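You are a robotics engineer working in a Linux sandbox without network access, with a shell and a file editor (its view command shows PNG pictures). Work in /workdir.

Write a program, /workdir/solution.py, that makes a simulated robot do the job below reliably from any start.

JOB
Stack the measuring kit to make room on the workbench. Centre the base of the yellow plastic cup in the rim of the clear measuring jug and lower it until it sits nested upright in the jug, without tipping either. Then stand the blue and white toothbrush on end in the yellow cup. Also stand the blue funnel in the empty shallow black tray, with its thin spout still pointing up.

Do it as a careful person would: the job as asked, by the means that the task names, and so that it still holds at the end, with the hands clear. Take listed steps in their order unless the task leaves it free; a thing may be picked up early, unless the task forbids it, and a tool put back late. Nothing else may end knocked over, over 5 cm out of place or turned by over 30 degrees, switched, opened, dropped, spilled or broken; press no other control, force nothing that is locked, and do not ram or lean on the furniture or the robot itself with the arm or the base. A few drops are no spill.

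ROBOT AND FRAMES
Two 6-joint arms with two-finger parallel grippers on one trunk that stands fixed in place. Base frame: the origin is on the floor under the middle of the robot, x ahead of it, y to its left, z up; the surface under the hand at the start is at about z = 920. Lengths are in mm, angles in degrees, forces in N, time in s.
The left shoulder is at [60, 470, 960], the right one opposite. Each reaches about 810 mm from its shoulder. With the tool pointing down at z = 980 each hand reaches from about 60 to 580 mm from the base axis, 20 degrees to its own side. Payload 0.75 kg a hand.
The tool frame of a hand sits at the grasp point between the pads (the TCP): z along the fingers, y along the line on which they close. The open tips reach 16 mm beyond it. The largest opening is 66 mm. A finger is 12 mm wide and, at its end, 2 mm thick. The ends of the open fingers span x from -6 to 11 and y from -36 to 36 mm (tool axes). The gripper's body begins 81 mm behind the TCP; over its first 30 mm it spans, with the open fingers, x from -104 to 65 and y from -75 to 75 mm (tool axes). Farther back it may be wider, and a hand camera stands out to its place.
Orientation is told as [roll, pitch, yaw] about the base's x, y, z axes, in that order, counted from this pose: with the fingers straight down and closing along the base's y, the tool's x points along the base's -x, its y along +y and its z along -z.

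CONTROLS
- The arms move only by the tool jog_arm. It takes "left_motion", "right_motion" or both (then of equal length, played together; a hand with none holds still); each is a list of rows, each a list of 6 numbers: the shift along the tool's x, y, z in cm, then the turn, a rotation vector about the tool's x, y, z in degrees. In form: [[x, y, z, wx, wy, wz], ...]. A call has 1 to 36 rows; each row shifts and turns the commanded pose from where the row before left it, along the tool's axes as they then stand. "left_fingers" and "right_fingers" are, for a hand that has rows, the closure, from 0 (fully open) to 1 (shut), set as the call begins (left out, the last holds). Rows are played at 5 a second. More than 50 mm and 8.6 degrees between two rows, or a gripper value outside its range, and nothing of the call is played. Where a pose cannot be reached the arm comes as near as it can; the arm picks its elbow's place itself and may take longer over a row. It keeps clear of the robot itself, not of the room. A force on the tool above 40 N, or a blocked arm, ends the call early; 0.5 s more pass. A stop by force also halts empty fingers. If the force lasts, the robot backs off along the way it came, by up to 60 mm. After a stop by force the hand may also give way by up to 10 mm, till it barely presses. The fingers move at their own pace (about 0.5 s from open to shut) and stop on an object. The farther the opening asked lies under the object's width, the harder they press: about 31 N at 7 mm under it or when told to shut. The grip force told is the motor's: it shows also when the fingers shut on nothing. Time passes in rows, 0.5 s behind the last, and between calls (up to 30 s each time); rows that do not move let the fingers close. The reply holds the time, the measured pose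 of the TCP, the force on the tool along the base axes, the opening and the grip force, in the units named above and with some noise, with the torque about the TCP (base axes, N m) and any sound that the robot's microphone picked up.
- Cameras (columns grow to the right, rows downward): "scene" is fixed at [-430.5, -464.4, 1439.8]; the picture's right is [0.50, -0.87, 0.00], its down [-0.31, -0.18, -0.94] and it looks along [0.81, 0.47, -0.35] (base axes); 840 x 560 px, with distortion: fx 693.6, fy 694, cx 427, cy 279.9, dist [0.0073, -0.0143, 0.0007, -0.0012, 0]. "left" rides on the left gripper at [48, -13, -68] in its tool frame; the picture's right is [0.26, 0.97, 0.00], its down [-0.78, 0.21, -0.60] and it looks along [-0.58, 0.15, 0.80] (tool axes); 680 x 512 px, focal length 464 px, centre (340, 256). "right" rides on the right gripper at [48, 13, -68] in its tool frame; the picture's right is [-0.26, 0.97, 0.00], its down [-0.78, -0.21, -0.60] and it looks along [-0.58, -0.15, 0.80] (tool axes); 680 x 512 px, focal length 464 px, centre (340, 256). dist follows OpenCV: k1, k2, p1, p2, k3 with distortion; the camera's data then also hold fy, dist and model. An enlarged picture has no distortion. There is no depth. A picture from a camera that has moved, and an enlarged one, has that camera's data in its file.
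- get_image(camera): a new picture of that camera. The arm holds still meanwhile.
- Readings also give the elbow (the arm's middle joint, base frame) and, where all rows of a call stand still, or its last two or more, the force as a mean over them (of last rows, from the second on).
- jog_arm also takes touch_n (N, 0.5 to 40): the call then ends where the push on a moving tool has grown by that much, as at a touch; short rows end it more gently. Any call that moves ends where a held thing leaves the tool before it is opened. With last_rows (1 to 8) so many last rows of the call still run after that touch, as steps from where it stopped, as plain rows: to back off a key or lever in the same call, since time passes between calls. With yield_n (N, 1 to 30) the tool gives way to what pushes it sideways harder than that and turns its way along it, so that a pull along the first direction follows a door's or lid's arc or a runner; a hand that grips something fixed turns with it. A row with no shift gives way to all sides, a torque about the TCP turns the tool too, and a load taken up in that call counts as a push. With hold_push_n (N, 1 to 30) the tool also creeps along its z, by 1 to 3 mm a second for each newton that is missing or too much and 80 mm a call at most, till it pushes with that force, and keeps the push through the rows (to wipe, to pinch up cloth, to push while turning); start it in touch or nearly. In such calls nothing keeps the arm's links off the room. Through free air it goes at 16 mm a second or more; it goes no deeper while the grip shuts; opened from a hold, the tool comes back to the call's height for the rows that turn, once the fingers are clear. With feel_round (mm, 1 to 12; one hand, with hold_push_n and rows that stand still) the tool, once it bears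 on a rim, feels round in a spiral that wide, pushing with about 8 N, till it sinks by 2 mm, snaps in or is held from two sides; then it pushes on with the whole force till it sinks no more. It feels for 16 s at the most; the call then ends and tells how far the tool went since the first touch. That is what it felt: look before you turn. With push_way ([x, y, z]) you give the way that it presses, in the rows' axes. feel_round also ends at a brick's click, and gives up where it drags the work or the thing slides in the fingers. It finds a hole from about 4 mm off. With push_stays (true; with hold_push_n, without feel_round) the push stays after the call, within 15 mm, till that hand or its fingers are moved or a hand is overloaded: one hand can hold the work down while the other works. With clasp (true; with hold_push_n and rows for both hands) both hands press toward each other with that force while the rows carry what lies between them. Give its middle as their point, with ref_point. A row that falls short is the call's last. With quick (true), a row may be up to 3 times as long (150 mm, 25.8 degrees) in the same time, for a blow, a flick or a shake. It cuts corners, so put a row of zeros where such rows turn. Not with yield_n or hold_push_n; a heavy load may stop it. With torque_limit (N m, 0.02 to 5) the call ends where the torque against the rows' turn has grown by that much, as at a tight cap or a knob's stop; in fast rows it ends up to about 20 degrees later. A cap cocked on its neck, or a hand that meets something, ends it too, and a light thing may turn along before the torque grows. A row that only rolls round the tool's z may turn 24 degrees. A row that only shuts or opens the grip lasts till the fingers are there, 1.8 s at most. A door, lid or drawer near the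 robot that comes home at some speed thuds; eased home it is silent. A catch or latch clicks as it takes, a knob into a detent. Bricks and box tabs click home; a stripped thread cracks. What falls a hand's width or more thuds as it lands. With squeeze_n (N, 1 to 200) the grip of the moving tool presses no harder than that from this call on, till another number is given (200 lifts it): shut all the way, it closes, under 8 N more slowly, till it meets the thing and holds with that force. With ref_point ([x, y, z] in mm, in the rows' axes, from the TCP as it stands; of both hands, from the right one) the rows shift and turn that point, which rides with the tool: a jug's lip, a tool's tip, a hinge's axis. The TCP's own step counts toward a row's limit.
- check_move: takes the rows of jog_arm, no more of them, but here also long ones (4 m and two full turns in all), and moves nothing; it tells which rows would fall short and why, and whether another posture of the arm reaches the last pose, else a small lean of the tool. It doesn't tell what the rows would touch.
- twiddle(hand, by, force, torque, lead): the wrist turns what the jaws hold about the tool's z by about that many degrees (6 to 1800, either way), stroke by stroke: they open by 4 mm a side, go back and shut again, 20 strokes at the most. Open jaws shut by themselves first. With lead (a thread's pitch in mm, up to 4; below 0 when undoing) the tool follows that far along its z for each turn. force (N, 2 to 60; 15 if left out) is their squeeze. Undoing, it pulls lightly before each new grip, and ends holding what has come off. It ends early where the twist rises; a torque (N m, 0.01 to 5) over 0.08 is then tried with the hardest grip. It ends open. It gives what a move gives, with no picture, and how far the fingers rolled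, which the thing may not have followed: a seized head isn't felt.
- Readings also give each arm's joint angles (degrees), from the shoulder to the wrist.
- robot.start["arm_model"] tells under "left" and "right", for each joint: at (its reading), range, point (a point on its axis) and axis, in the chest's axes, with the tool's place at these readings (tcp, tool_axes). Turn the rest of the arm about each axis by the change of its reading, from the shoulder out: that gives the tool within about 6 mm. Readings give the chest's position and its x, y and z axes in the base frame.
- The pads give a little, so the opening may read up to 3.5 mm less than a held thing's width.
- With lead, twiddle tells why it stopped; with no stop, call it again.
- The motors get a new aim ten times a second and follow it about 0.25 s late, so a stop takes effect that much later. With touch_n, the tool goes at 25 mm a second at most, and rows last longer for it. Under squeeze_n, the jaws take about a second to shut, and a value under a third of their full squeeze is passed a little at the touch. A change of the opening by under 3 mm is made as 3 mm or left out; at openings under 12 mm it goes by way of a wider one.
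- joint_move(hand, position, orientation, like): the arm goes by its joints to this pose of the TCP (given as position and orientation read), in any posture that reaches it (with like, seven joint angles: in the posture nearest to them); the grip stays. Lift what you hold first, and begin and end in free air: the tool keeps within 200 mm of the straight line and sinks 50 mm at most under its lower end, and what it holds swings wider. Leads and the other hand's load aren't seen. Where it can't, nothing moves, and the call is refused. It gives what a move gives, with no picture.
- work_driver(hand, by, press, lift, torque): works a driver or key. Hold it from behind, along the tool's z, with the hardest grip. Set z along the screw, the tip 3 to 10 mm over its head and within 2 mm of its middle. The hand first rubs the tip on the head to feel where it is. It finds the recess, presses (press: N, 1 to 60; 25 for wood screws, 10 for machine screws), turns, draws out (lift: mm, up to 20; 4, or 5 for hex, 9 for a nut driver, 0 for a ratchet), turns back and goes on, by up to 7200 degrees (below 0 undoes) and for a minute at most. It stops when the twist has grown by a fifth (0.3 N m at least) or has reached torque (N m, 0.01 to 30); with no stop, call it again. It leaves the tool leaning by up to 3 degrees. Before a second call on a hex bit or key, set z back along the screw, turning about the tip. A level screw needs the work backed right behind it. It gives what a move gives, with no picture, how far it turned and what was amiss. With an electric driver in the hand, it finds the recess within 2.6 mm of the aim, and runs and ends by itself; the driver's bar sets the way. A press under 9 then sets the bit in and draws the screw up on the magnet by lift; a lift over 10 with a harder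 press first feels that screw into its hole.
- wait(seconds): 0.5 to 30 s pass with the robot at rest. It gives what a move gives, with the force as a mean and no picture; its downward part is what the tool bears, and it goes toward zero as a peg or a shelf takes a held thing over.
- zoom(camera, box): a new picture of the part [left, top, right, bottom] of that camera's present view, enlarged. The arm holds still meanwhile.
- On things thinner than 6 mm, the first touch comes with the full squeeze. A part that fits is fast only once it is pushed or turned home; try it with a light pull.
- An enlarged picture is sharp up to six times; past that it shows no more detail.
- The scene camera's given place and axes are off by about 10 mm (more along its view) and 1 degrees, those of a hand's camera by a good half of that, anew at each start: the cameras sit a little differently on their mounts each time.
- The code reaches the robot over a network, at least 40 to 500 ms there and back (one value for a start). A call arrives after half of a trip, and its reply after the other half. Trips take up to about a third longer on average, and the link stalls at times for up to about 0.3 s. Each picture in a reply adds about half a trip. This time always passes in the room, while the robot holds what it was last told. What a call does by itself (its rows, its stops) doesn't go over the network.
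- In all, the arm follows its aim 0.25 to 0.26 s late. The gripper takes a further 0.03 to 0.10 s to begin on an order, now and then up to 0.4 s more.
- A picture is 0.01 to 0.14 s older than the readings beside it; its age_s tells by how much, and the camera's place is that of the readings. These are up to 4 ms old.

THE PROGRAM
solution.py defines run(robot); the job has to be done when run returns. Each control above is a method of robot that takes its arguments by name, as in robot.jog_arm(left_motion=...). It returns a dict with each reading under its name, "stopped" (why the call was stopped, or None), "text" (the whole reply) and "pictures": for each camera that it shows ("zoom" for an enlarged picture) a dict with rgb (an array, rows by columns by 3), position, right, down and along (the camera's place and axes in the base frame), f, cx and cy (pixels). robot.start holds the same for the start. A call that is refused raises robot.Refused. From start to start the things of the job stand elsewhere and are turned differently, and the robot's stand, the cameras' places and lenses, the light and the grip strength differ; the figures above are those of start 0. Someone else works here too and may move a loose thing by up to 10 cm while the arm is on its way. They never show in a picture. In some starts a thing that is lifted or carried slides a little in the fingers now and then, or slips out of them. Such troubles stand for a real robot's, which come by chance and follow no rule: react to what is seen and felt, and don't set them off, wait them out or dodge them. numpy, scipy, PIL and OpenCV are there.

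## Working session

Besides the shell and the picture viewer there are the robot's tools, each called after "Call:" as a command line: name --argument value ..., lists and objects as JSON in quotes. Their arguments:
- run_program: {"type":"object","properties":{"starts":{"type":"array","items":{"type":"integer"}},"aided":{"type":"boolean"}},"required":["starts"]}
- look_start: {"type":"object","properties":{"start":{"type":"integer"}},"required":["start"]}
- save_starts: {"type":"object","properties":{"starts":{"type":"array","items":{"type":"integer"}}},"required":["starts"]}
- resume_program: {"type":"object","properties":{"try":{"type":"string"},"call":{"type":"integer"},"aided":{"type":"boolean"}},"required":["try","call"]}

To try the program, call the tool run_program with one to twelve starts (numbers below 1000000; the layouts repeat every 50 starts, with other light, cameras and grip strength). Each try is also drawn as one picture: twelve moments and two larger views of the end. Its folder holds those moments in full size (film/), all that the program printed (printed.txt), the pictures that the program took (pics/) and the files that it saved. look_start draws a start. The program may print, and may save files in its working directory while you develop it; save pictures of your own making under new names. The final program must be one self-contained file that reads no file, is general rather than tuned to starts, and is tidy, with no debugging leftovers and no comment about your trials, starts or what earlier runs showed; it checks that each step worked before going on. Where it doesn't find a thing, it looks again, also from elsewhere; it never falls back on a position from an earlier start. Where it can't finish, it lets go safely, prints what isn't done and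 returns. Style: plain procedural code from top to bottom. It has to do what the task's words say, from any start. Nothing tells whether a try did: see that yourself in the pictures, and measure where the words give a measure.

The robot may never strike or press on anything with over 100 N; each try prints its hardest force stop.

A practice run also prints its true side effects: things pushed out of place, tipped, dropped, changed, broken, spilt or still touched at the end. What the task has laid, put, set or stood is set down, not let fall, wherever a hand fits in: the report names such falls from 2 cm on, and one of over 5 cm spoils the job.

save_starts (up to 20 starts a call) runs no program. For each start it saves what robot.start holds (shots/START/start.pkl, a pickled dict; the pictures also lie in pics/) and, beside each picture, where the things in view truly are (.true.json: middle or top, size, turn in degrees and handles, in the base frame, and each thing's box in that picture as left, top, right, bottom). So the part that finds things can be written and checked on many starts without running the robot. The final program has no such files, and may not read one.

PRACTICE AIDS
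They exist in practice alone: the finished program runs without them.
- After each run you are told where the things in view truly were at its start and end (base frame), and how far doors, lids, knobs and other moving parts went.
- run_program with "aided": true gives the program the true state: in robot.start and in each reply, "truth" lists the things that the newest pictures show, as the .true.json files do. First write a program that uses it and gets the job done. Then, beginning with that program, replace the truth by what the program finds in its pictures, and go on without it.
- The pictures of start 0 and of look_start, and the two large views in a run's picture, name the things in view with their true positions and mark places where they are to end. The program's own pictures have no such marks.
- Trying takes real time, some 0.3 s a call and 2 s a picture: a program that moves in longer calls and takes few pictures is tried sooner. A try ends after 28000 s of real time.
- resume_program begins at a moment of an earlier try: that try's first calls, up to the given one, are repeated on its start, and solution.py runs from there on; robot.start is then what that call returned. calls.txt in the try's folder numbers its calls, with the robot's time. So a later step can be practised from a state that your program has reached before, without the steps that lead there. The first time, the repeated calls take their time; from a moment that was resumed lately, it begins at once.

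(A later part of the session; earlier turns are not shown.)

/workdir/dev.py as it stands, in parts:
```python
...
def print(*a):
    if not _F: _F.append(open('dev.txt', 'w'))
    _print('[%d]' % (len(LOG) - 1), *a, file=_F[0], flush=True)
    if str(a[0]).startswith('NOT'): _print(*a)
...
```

View /workdir/v/a.jpg

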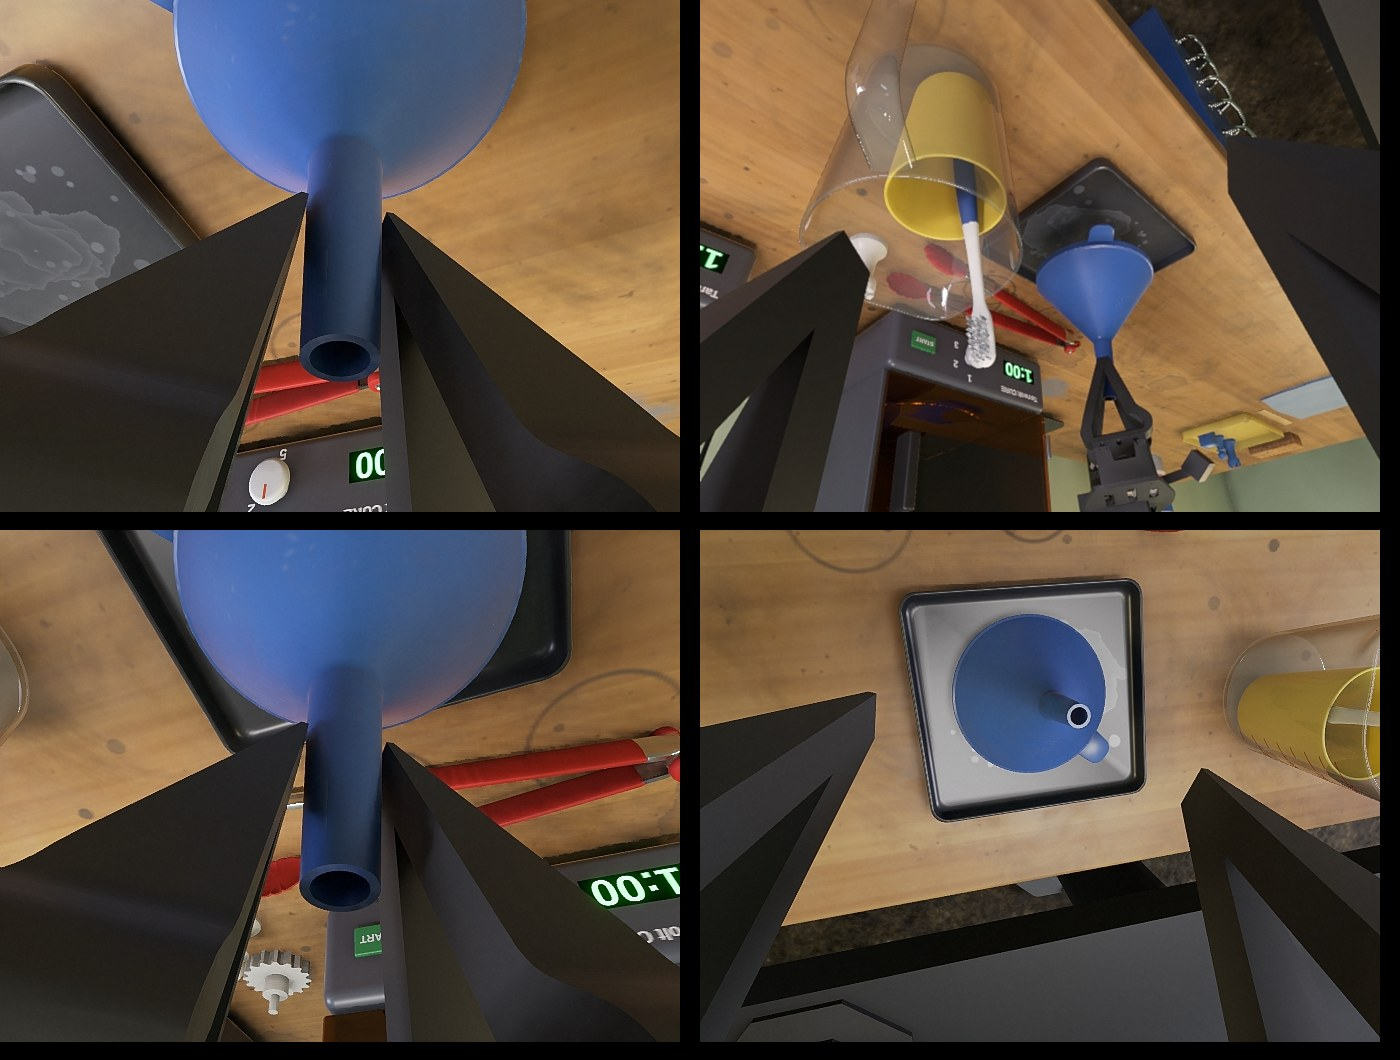

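```bash
cd /workdir && grep -n "^def " solution.py | tail -40; grep -n "setting the" solution.py; python3 -c "
from PIL import Image
import glob
fs=[f for n in (50,53,54,56,57,59) for f in glob.glob(f'runs/019_start32/pics/{n:03d}_*.png')]
print(fs)
M=Image.new('RGB',(1680,860))
for i,f in enumerate(fs[:6]):
    im=Image.open(f).convert('RGB'); im.thumbnail((560,430)); M.paste(im,((i%3)*560,(i//3)*430))
M.save('v/a.jpg',quality=88)
"
```

```text
736:def raised(pose, height):
740:def relative(frame, pose):
744:def carried(frame, held):
748:def aimed(arm, point, pixel, axes, z):
756:def plan_descent(arm, held, jug):
780:def plan_cup_grasp(arm, scene):
794:def plan_brush_descent(arm, scene, held, start):
815:def astride(arm, brush, lean, spin, along):
822:def plan_brush_grasp(arm, scene, brush):
832:def plan_brush_fetch(arm, scene):
845:def plan_funnel_place(arm, scene, held):
857:def plan_funnel_grasp(arm, scene):
873:def apart(first, second):
877:def reachable(arm, pose):
887:def rise(arm, z=TRAVEL, speed=25):
892:def travel(arm, pose, gap=None, z=TRAVEL, speed=40):
899:def overhead(arm, point, z):
907:def locate(arm, scene, name):
926:def post(arm, scene, name, pitch, attempt):
940:def watch(arm, scene, name):
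967:def holds(arm, name):
971:def close_in(arm, scene, name, grasp, far, near):
990:def pinch(arm, scene, name):
1000:def in_hand(arm, name, held, views):
1013:def brush_in_hand(arm, held, view):
1031:def follow(arm, poses, speed, learn=True):
1043:def let_go(arm, name):
1057:def take_cup(arm, scene):
1068:def peek_at_jug(arm, scene, entry):
1076:def lower_cup(arm, observer, scene, held):
1112:def nest_cup(arm, observer, scene):
1130:def take_brush(arm, scene, grasp):
1143:def lower_brush(arm, observer, scene, held):
1170:def fetch_brush(arm, scene, grasp, place):
1178:def stand_brush(arm, observer, scene):
1203:def take_funnel(arm, scene):
1215:def lower_funnel(arm, observer, scene, held):
1240:def stand_funnel(arm, observer, scene):
1256:def look_round(robot, right, left):
1270:def run(robot):
1046:        print(f'setting the {name} down on the bench')
[]
```

View /workdir/v/a.jpg

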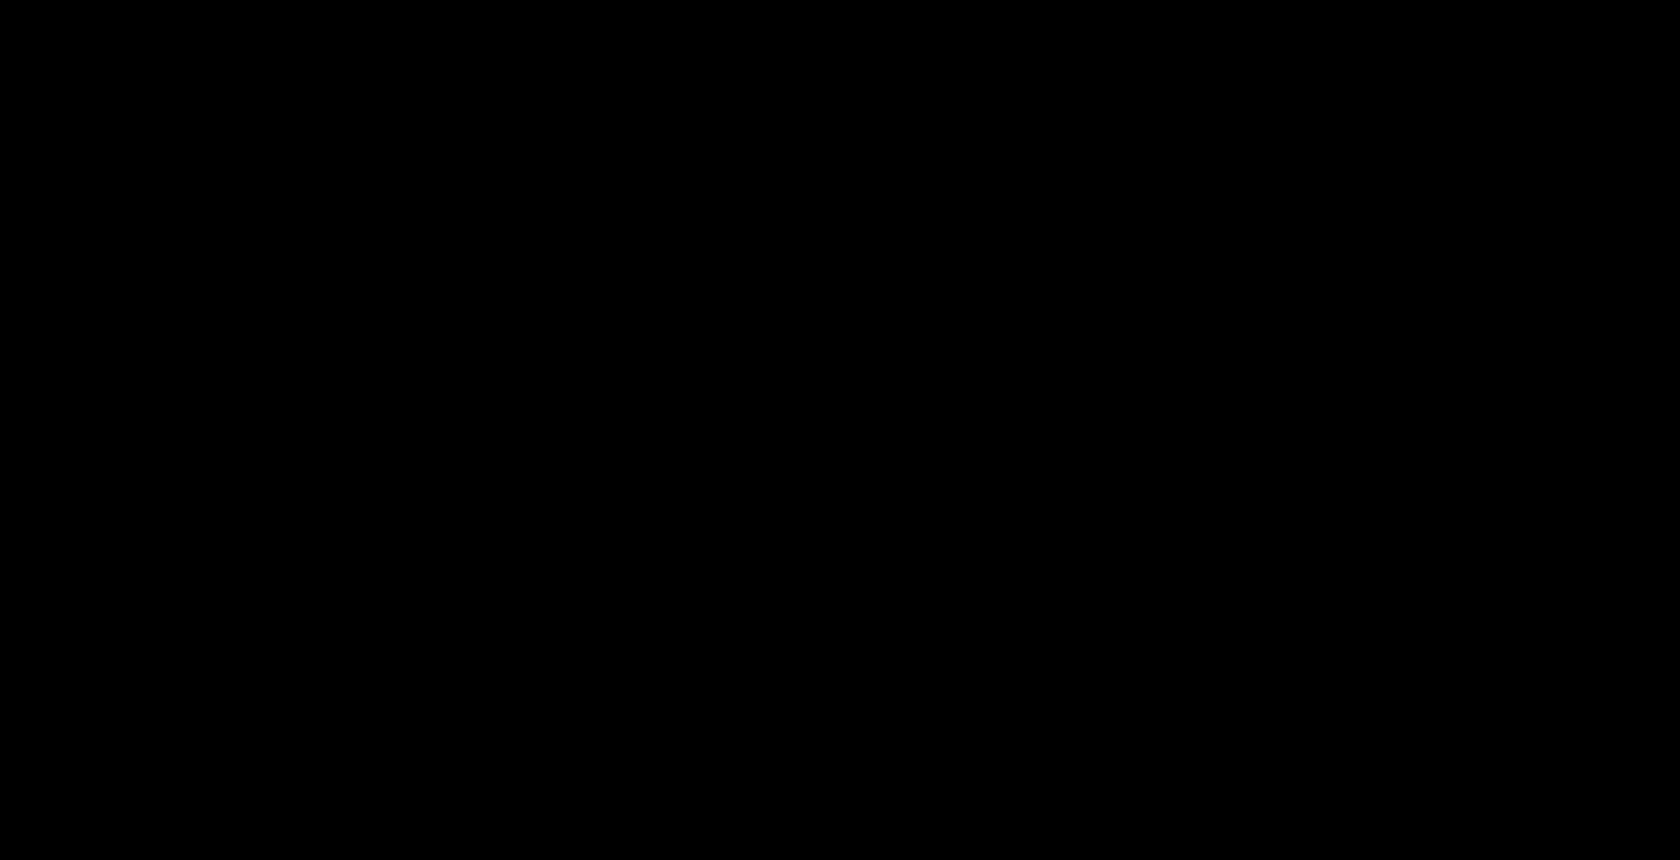

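```bash
cd /workdir && ls runs/019_start32/pics | grep -v json | tr '\n' ' '; echo; sed -n 900,1280p solution.py
```

```text
000_left.png 000_right.png 000_scene.png 002_right.png 004_right.png 007_right.png 009_right.png 012_right.png 014_right.png 016_right.png 019_right.png 022_left.png 024_left.png 026_left.png 029_left.png 031_left.png 034_left.png 036_left.png 039_left.png 042_right.png 044_right.png 047_left.png 051_right.png 055_right.png 062_right.png 066_right.png 068_left.png 070_right.png 071_left.png 074_right.png 085_right.png 087_right.png 089_left.png 093_right.png 097_right.png 102_right.png 106_right.png 107_left.png 109_right.png 119_right.png 121_right.png 123_left.png 127_right.png 131_right.png 136_right.png 139_right.png 140_left.png 143_right.png 155_right.png 157_left.png 160_right.png 163_right.png 170_right.png 180_left.png 182_left.png 190_right.png 193_left.png 195_left.png 197_right.png 201_left.png 205_left.png 211_left.png 215_right.png 216_left.png 223_left.png 
    """Look down on a point between the open fingers, from straight above it if the arm reaches."""
    poses = [aimed(arm, point, (340, 175), attitude(bearing(point - arm['shoulder']), pitch, spin * arm['side']), z)
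             for pitch in range(24, 70, 4) for spin in (165, 155, 145)]
    travel(arm, min(poses, key=lambda pose: solve(arm, *pose, 2)[1]), OPENING)
    return look(arm)


def locate(arm, scene, name):
    """Find a thing afresh from above, looking round if it does not show there; returns the view from above."""
    for tries in range(4):
        guess, seen = scene[name], None
        if guess:
            view = overhead(arm, guess[0] + 30 * UP, (1215 if name in ('jug', 'nested cup') else 1190) + 15 * tries)
            seen = FINDERS[name]([view], around(guess[0], 250))
        if not seen:
            print(f'looking round for the {name}')
            rise(arm)
            seen = FINDERS[name](survey(arm), WORKPLACE)
        scene[name] = seen or guess
        if seen and guess and apart(seen, guess) < 30:
            return view
        if not seen and (tries or not guess):
            break
    return None


def post(arm, scene, name, pitch, attempt):
    """Stand the idle arm where it sees a thing from the side, and align its view with the scene."""
    away, arm['post'] = scene[name][0] - arm['shoulder'], None
    for k in range(attempt, attempt + 3):
        poses = [station(arm, arm['side'] * bearing(away) + (0, -8, 8)[k % 3], np.linalg.norm(away[:2]) - back,
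                         1190, pitch, 0) for back in range(260 + 30 * (k % 3), 480, 20)]
        travel(arm, min(poses, key=lambda pose: solve(arm, *pose, 2)[1]), OPENING)
        view = look(arm)
        seen = FINDERS[name]([view], around(scene[name][0], 200))
        if seen:
            arm['post'] = dict(view=view, seen=seen, bias=(scene[name][0] - seen[0]) * (apart(seen, scene[name]) < 16))
            return


def watch(arm, scene, name):
    """The posted arm's view, and whether the thing is 'still', 'moved' or 'gone'; notes where it went."""
    view, first = look(arm), arm['post']
    if not first:
        return view, 'still'
    if name == 'tray' and tray_outline(view, first['seen']) > 0.6 * tray_outline(first['view'], first['seen']):
        hidden = first['seen'][0] + first['bias'], first['seen'][1]
    else:
        hidden = None
    view['position'] = view['position'] + first['bias']
    seen = FINDERS[name]([view], around(scene[name][0], 220)) or hidden
    if not seen:
        print(f'the {name} does not show from the side')
        return view, 'gone'
    if apart(seen, scene[name]) < 8:
        return view, 'still'
    print(f'the {name} has moved')
    scene[name] = seen
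    return view, 'moved'


# ---------------------------------------------------------------- holding things

# For each thing: its model, the opening before the pinch and the range of openings that hold it.
GRIPS = {'cup': (CUP, 34, 0.9, 8), 'brush': (BRUSH, 30, 4, 18), 'funnel': (FUNNEL, 40, 9, 22)}


def holds(arm, name):
    return GRIPS[name][2] < arm['gap'] < GRIPS[name][3]


def close_in(arm, scene, name, grasp, far, near):
    """Come to the offset near from a grasp, following the thing by sight; the grasp, or None if it has gone."""
    if not travel(arm, (grasp[0] + far, grasp[1]), OPENING):
        return None
    for k in range(4):
        seen, agree, share = refit(name, scene[name], look(arm))
        moved = apart(seen, scene[name])
        if agree < 20 or share < 0.45 or moved > 12:
            break
        grasp, scene[name] = carried(seen, relative(scene[name], grasp)), seen
        if k and moved < 3.5:
            return grasp
        if not go(arm, reachable(arm, (grasp[0] + near, grasp[1])), 20, GRIPS[name][1]):
            return None
        settle(arm, reachable(arm, (grasp[0] + near, grasp[1])), 1.5)
    print(f'the {name} is not where it was')
    return None


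def pinch(arm, scene, name):
    """Shut the fingers on a thing and lift it a little; returns how it lies in the hand, or None."""
    arm['picked'] = tool(arm)
    if (any(set_fingers(arm, 0) for _ in range(3)) and holds(arm, name)
            and go(arm, reachable(arm, raised(arm['picked'], 20)), 8) and holds(arm, name)):
        return relative(arm['picked'], scene[name])
    print(f'the fingers do not hold the {name}')
    return None


def in_hand(arm, name, held, views):
    """How a held thing lies in the tool frame now, or None: it can slide on the pads and turn between them."""
    frame, fits = tool(arm), []
    for pivot in (0, -12, 12, -24, 24, -36, 36):
        start = carried(frame, carried((TIP - turn('y', pivot) @ TIP, turn('y', pivot)), held))
        fits.append(fit(GRIPS[name][0], start, views, [4, 1.5, 5, 2.5, 10, 2.5], (tip(arm), frame[1]), (50, 25, 10, 4)))
        pose, agree, share = max(fits, key=lambda found: found[1])
        if share > 0.5:
            break
    now = relative(frame, pose)
    return now if holds(arm, name) and agree > 20 and share > 0.3 else None


def brush_in_hand(arm, held, view):
    """The same for the brush, which the fingers hide from their own camera: its blue grip is sought in a side view."""
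    frame, blue, along = tool(arm), colour(view, 'blue'), range(-67, -4, 6)
    grip = list(product((-3, 3), [0], along))
    beside = list(product((-11, 11), [0], along)) + list(product((-2, 2), [0], (-86, -81, -76, 4, 9, 14)))
    shifts, options = np.array(list(product(range(-14, 15, 2), [0], range(-14, 15, 2)))), []
    for pivot in np.arange(-30, 31, 1.5):
        turned = carried((TIP - turn('y', pivot) @ TIP, turn('y', pivot)), held)
        pixels = [project(view, placed(frame, placed(turned, spots) + shifts[:, None])) for spots in (grip, beside)]
        inside, outside = (np.nan_to_num(sample(blue, spots)) for spots in pixels)
        scores = inside.mean(axis=1) - outside.mean(axis=1) - np.linalg.norm(shifts, axis=1) / 200 - abs(pivot) / 300
        options.append((scores.max(), (turned[0] + shifts[np.argmax(scores)], turned[1])))
    score, now = max(options, key=lambda option: option[0])
    pose = fit(BRUSH[:1], carried(frame, now), [view], [2, 0, 2, 0, 1.5, 0], (tip(arm), frame[1]), (5, 3))[0]
    now = relative(frame, pose)
    return now if holds(arm, 'brush') and score > 0.2 else None


def follow(arm, poses, speed, learn=True):
    """Pass through tool poses in one move."""
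    path, start = [], tool(arm)
    for pose in poses:
        swing = turn_between(start[1], pose[1])
        count = int(max(np.linalg.norm(pose[0] - start[0]), 4 * np.linalg.norm(swing)) / speed) + 1
        path += [inverse(arm, start[0] + t * (pose[0] - start[0]), start[1] @ rotation(t * swing))
                 for t in np.arange(1, count + 1) / count]
        start = pose
    return all(q is not None for q in path) and play(arm, path + path[-1:], learn=learn)


def let_go(arm, name):
    """Set a thing that is still held down where it was picked up; then lift the empty hand clear."""
    if holds(arm, name):
        print(f'setting the {name} down on the bench')
        if np.linalg.norm(tool(arm)[0] - arm['picked'][0]) > 60:
            travel(arm, raised(arm['picked'], 30), z=1245 if name == 'brush' else 1185, speed=25)
        go(arm, arm['picked'], 6, learn=False)
    if arm['gap'] < 20:
        set_fingers(arm, 24)
    rise(arm)


# ---------------------------------------------------------------- the cup

def take_cup(arm, scene):
    """Pinch the cup's wall and lift it; returns how it lies in the hand, or None."""
    grasp = plan_cup_grasp(arm, scene)
    grasp = close_in(arm, scene, 'cup', grasp, 80 * UP + 35 * unit(grasp[1][:, 0] * [1, 1, 0]), 37 * UP)
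    if not (grasp and go(arm, grasp, 10)):
        return None
    settle(arm, grasp, 2)
    held = pinch(arm, scene, 'cup')
    return held and in_hand(arm, 'cup', held, [look(arm)])


def peek_at_jug(arm, scene, entry):
    """Carry the cup to where the hand's camera sees the jug past it; whether it is found from there."""
    pose = aimed(arm, scene['jug'][0] + 90 * UP, (520, 95), entry[1], entry[0][2] + 5)
    seen = go(arm, reachable(arm, pose), 20) and find_jug([look(arm)], around(scene['jug'][0], 200))
    scene['jug'] = seen or scene['jug']
    return bool(seen)


def lower_cup(arm, observer, scene, held):
    """Centre the held cup over the jug, lower it to the jug's floor and open the fingers."""
    if not rise(arm, 1185, 20):
        return
    peeked = False
    for _ in range(5):
        entry = plan_descent(arm, held, scene['jug'][0])[0][0]
        if not go(arm, reachable(arm, entry), 20):
            return
        before, held = held, in_hand(arm, 'cup', held, [look(arm)])
        if not held:
            return
        state = watch(observer, scene, 'jug')[1]
        if state == 'gone' and not peeked:
            peeked = peek_at_jug(arm, scene, entry)
            if not peeked:
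                return
        elif state != 'moved' and np.linalg.norm(held[0] - before[0]) < 6:
            break
    else:
        return
    poses = plan_descent(arm, held, scene['jug'][0])[0]
    held = follow(arm, poses[1:5], 12) and in_hand(arm, 'cup', held, [look(arm)])
    if not held:
        return
    poses = plan_descent(arm, held, scene['jug'][0])[0]
    if not follow(arm, poses[5:7], 8):
        return
    settle(arm, poses[6], 1.5)
    follow(arm, poses[7:], 4, learn=False)
    set_fingers(arm, 12)
    follow(arm, [reachable(arm, raised(tool(arm), 20)), poses[4], poses[3]], 10)
    set_fingers(arm, 24)
    scene['cup'] = scene['jug']


def nest_cup(arm, observer, scene):
    for attempt in range(7):
        view = locate(arm, scene, 'cup')
        jug = view and jug_around(view, scene['cup'])
        if jug:
            scene['jug'], scene['nested cup'] = jug, find_nested_cup([view], around(jug[0], 100))
            return bool(scene['nested cup'])
        if not view or attempt == 6 or not locate(arm, scene, 'jug'):
            return False
        post(observer, scene, 'jug', 28, attempt)
        held = take_cup(arm, scene)
        if held:
            lower_cup(arm, observer, scene, held)
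        let_go(arm, 'cup')


# ---------------------------------------------------------------- the toothbrush

def take_brush(arm, scene, grasp):
    """Pinch the brush, the fingertips just on the bench, and lift it; returns how it lies in the hand, or None."""
    along = scene['brush'][1][:, 2]
    aside = ((scene['brush'][0] - placed(grasp, TIP)) @ along - 14) * (grasp[1][:, 0] @ along < 0)
    grasp = close_in(arm, scene, 'brush', grasp, 80 * UP + min(aside, 0) * along, 22 * UP)
    if not (grasp and go(arm, raised(grasp, 7), 8)):
        return None
    settle(arm, raised(grasp, 7), 1.2)
    go(arm, raised(grasp, -2), 3, gap=20, learn=False)
    set_fingers(arm, 20)
    return pinch(arm, scene, 'brush')


def lower_brush(arm, observer, scene, held):
    """Turn the held brush upright over the cup, lower its end to the cup's floor and open the fingers."""
    if not rise(arm, 1210, 20):
        return
    for k in range(6):
        poses = plan_brush_descent(arm, scene, held, tool(arm))[0]
        if not go(arm, reachable(arm, raised(poses[0], 0 if k else 28)), 20, straight=k > 0):
            return
        jug = relative(scene['nested cup'], scene['jug'])
        view, state = watch(observer, scene, 'nested cup')
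        scene['jug'] = carried(scene['nested cup'], jug)
        before, held = held, brush_in_hand(arm, held, view)
        if state == 'gone' or not held:
            return
        if k and state == 'still' and np.linalg.norm(placed(held, (0, 0, -95)) - placed(before, (0, 0, -95))) < 6:
            break
    else:
        return
    poses = plan_brush_descent(arm, scene, held, tool(arm))[0]
    if not follow(arm, poses[1:4], 12):
        return
    follow(arm, poses[4:], 4, learn=False)
    set_fingers(arm, 24)
    position, axes = tool(arm)
    go(arm, reachable(arm, (position - 45 * axes[:, 2], axes)), 12)


def fetch_brush(arm, scene, grasp, place):
    """Lay the brush down at a place from which it can be stood up."""
    held = take_brush(arm, scene, grasp)
    if held and travel(arm, raised(place, 30), speed=25):
        arm['picked'], scene['brush'] = place, carried(place, held)
    let_go(arm, 'brush')


def stand_brush(arm, observer, scene):
    for attempt in range(9):
        post(observer, scene, 'nested cup', 32, attempt)
        if not locate(arm, scene, 'brush'):
            return False
        scene.setdefault('brush at first', scene['brush'])
        grasp, cost = plan_brush_grasp(arm, scene, scene['brush'])
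        fetch = cost > 30 and plan_brush_fetch(arm, scene)
        if fetch and fetch[2] < cost - 12:
            fetch_brush(arm, scene, *fetch[:2])
            continue
        held = take_brush(arm, scene, grasp)
        if held:
            lower_brush(arm, observer, scene, held)
        let_go(arm, 'brush')
        view = held and locate(arm, scene, 'nested cup')
        if view and stands_in(view, scene['nested cup']):
            note_height(scene, scene['jug'], 80, 200)
            return True
        scene['jug'] = view and jug_around(view, scene['nested cup']) or scene['jug']
    return False


# ---------------------------------------------------------------- the funnel

def take_funnel(arm, scene):
    """Pinch the funnel's spout and lift it; returns how it lies in the hand, or None."""
    grasp = plan_funnel_grasp(arm, scene)
    back = unit(grasp[1][:, 0] * [1, 1, 0])
    grasp = close_in(arm, scene, 'funnel', grasp, 76 * UP + 70 * back, 50 * UP + 20 * back)
    if not (grasp and go(arm, grasp, 10)):
        return None
    settle(arm, grasp, 1.5)
    held = pinch(arm, scene, 'funnel')
    return held and in_hand(arm, 'funnel', held, [look(arm)])


def lower_funnel(arm, observer, scene, held):
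    """Carry the held funnel over the tray, lower it to the tray's floor and open the fingers."""
    if not rise(arm, tip(arm)[2] + 35, 12):
        return
    for _ in range(5):
        pose = plan_funnel_place(arm, scene, held)[0]
        if not go(arm, reachable(arm, raised(pose, 45)), 15):
            return
        view, state = watch(observer, scene, 'tray')
        held = in_hand(arm, 'funnel', held, [view, look(arm)])
        if state == 'gone' or not held:
            return
        if state == 'still':
            break
    else:
        return
    above = reachable(arm, raised(plan_funnel_place(arm, scene, held)[0], 22))
    if not go(arm, above, 8):
        return
    settle(arm, above, 2)
    go(arm, raised(above, -23), 5, learn=False)
    set_fingers(arm, 36)
    scene['funnel'] = scene['tray']


def stand_funnel(arm, observer, scene):
    for attempt in range(7):
        view = locate(arm, scene, 'funnel')
        if view and in_tray(view, scene['funnel']):
            return True
        if not view or attempt == 6 or not locate(arm, scene, 'tray'):
            return False
        post(observer, scene, 'tray', 16, attempt)
        held = take_funnel(arm, scene)
        if held:
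            lower_funnel(arm, observer, scene, held)
        let_go(arm, 'funnel')


# ---------------------------------------------------------------- the job

def look_round(robot, right, left):
    """Calibrate both arms and find the things of the job."""
    for arm in (right, left):
        arm['views'] = [look(arm, robot.start['pictures'][arm['hand']])] + survey(arm)
        calibrate(arm)
    link(right, left)
    scene = {name: FINDERS[name](arm['views'], WORKPLACE)
             for arm, names in ((right, ('cup', 'jug', 'brush')), (left, ('funnel', 'tray'))) for name in names}
    scene['heights'] = map_heights(right['views'] + left['views'])
    if scene['cup']:
        note_height(scene, scene['cup'], 55, 0)
    return scene


def run(robot):
    right, left = new_arm(robot, 'right'), new_arm(robot, 'left')
    scene = look_round(robot, right, left)
    nested = nest_cup(right, left, scene)
    done = {'the cup nested in the jug': nested,
            'the toothbrush stood in the cup': nested and stand_brush(right, left, scene),
            'the funnel stood in the tray': stand_funnel(left, right, scene)}
    for arm in (right, left):
        travel(arm, station(arm, *SURVEY[0]), OPENING)
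    for step, worked in done.items():
        print(('done: ' if worked else 'NOT done: ') + step)
```

```bash
cd /workdir && python3 -c "
from PIL import Image, ImageDraw
fs=['047_left','068_left','070_right','071_left','074_right','107_left','109_right','140_left','143_right']
M=Image.new('RGB',(1680,1266))
for i,f in enumerate(fs):
    im=Image.open(f'runs/019_start32/pics/{f}.png').convert('RGB'); im.thumbnail((560,422)); ImageDraw.Draw(im).text((5,5),f,fill=(255,0,0)); M.paste(im,((i%3)*560,(i//3)*422))
M.save('v/a.jpg',quality=88)
"
```

```text
(no output)
```

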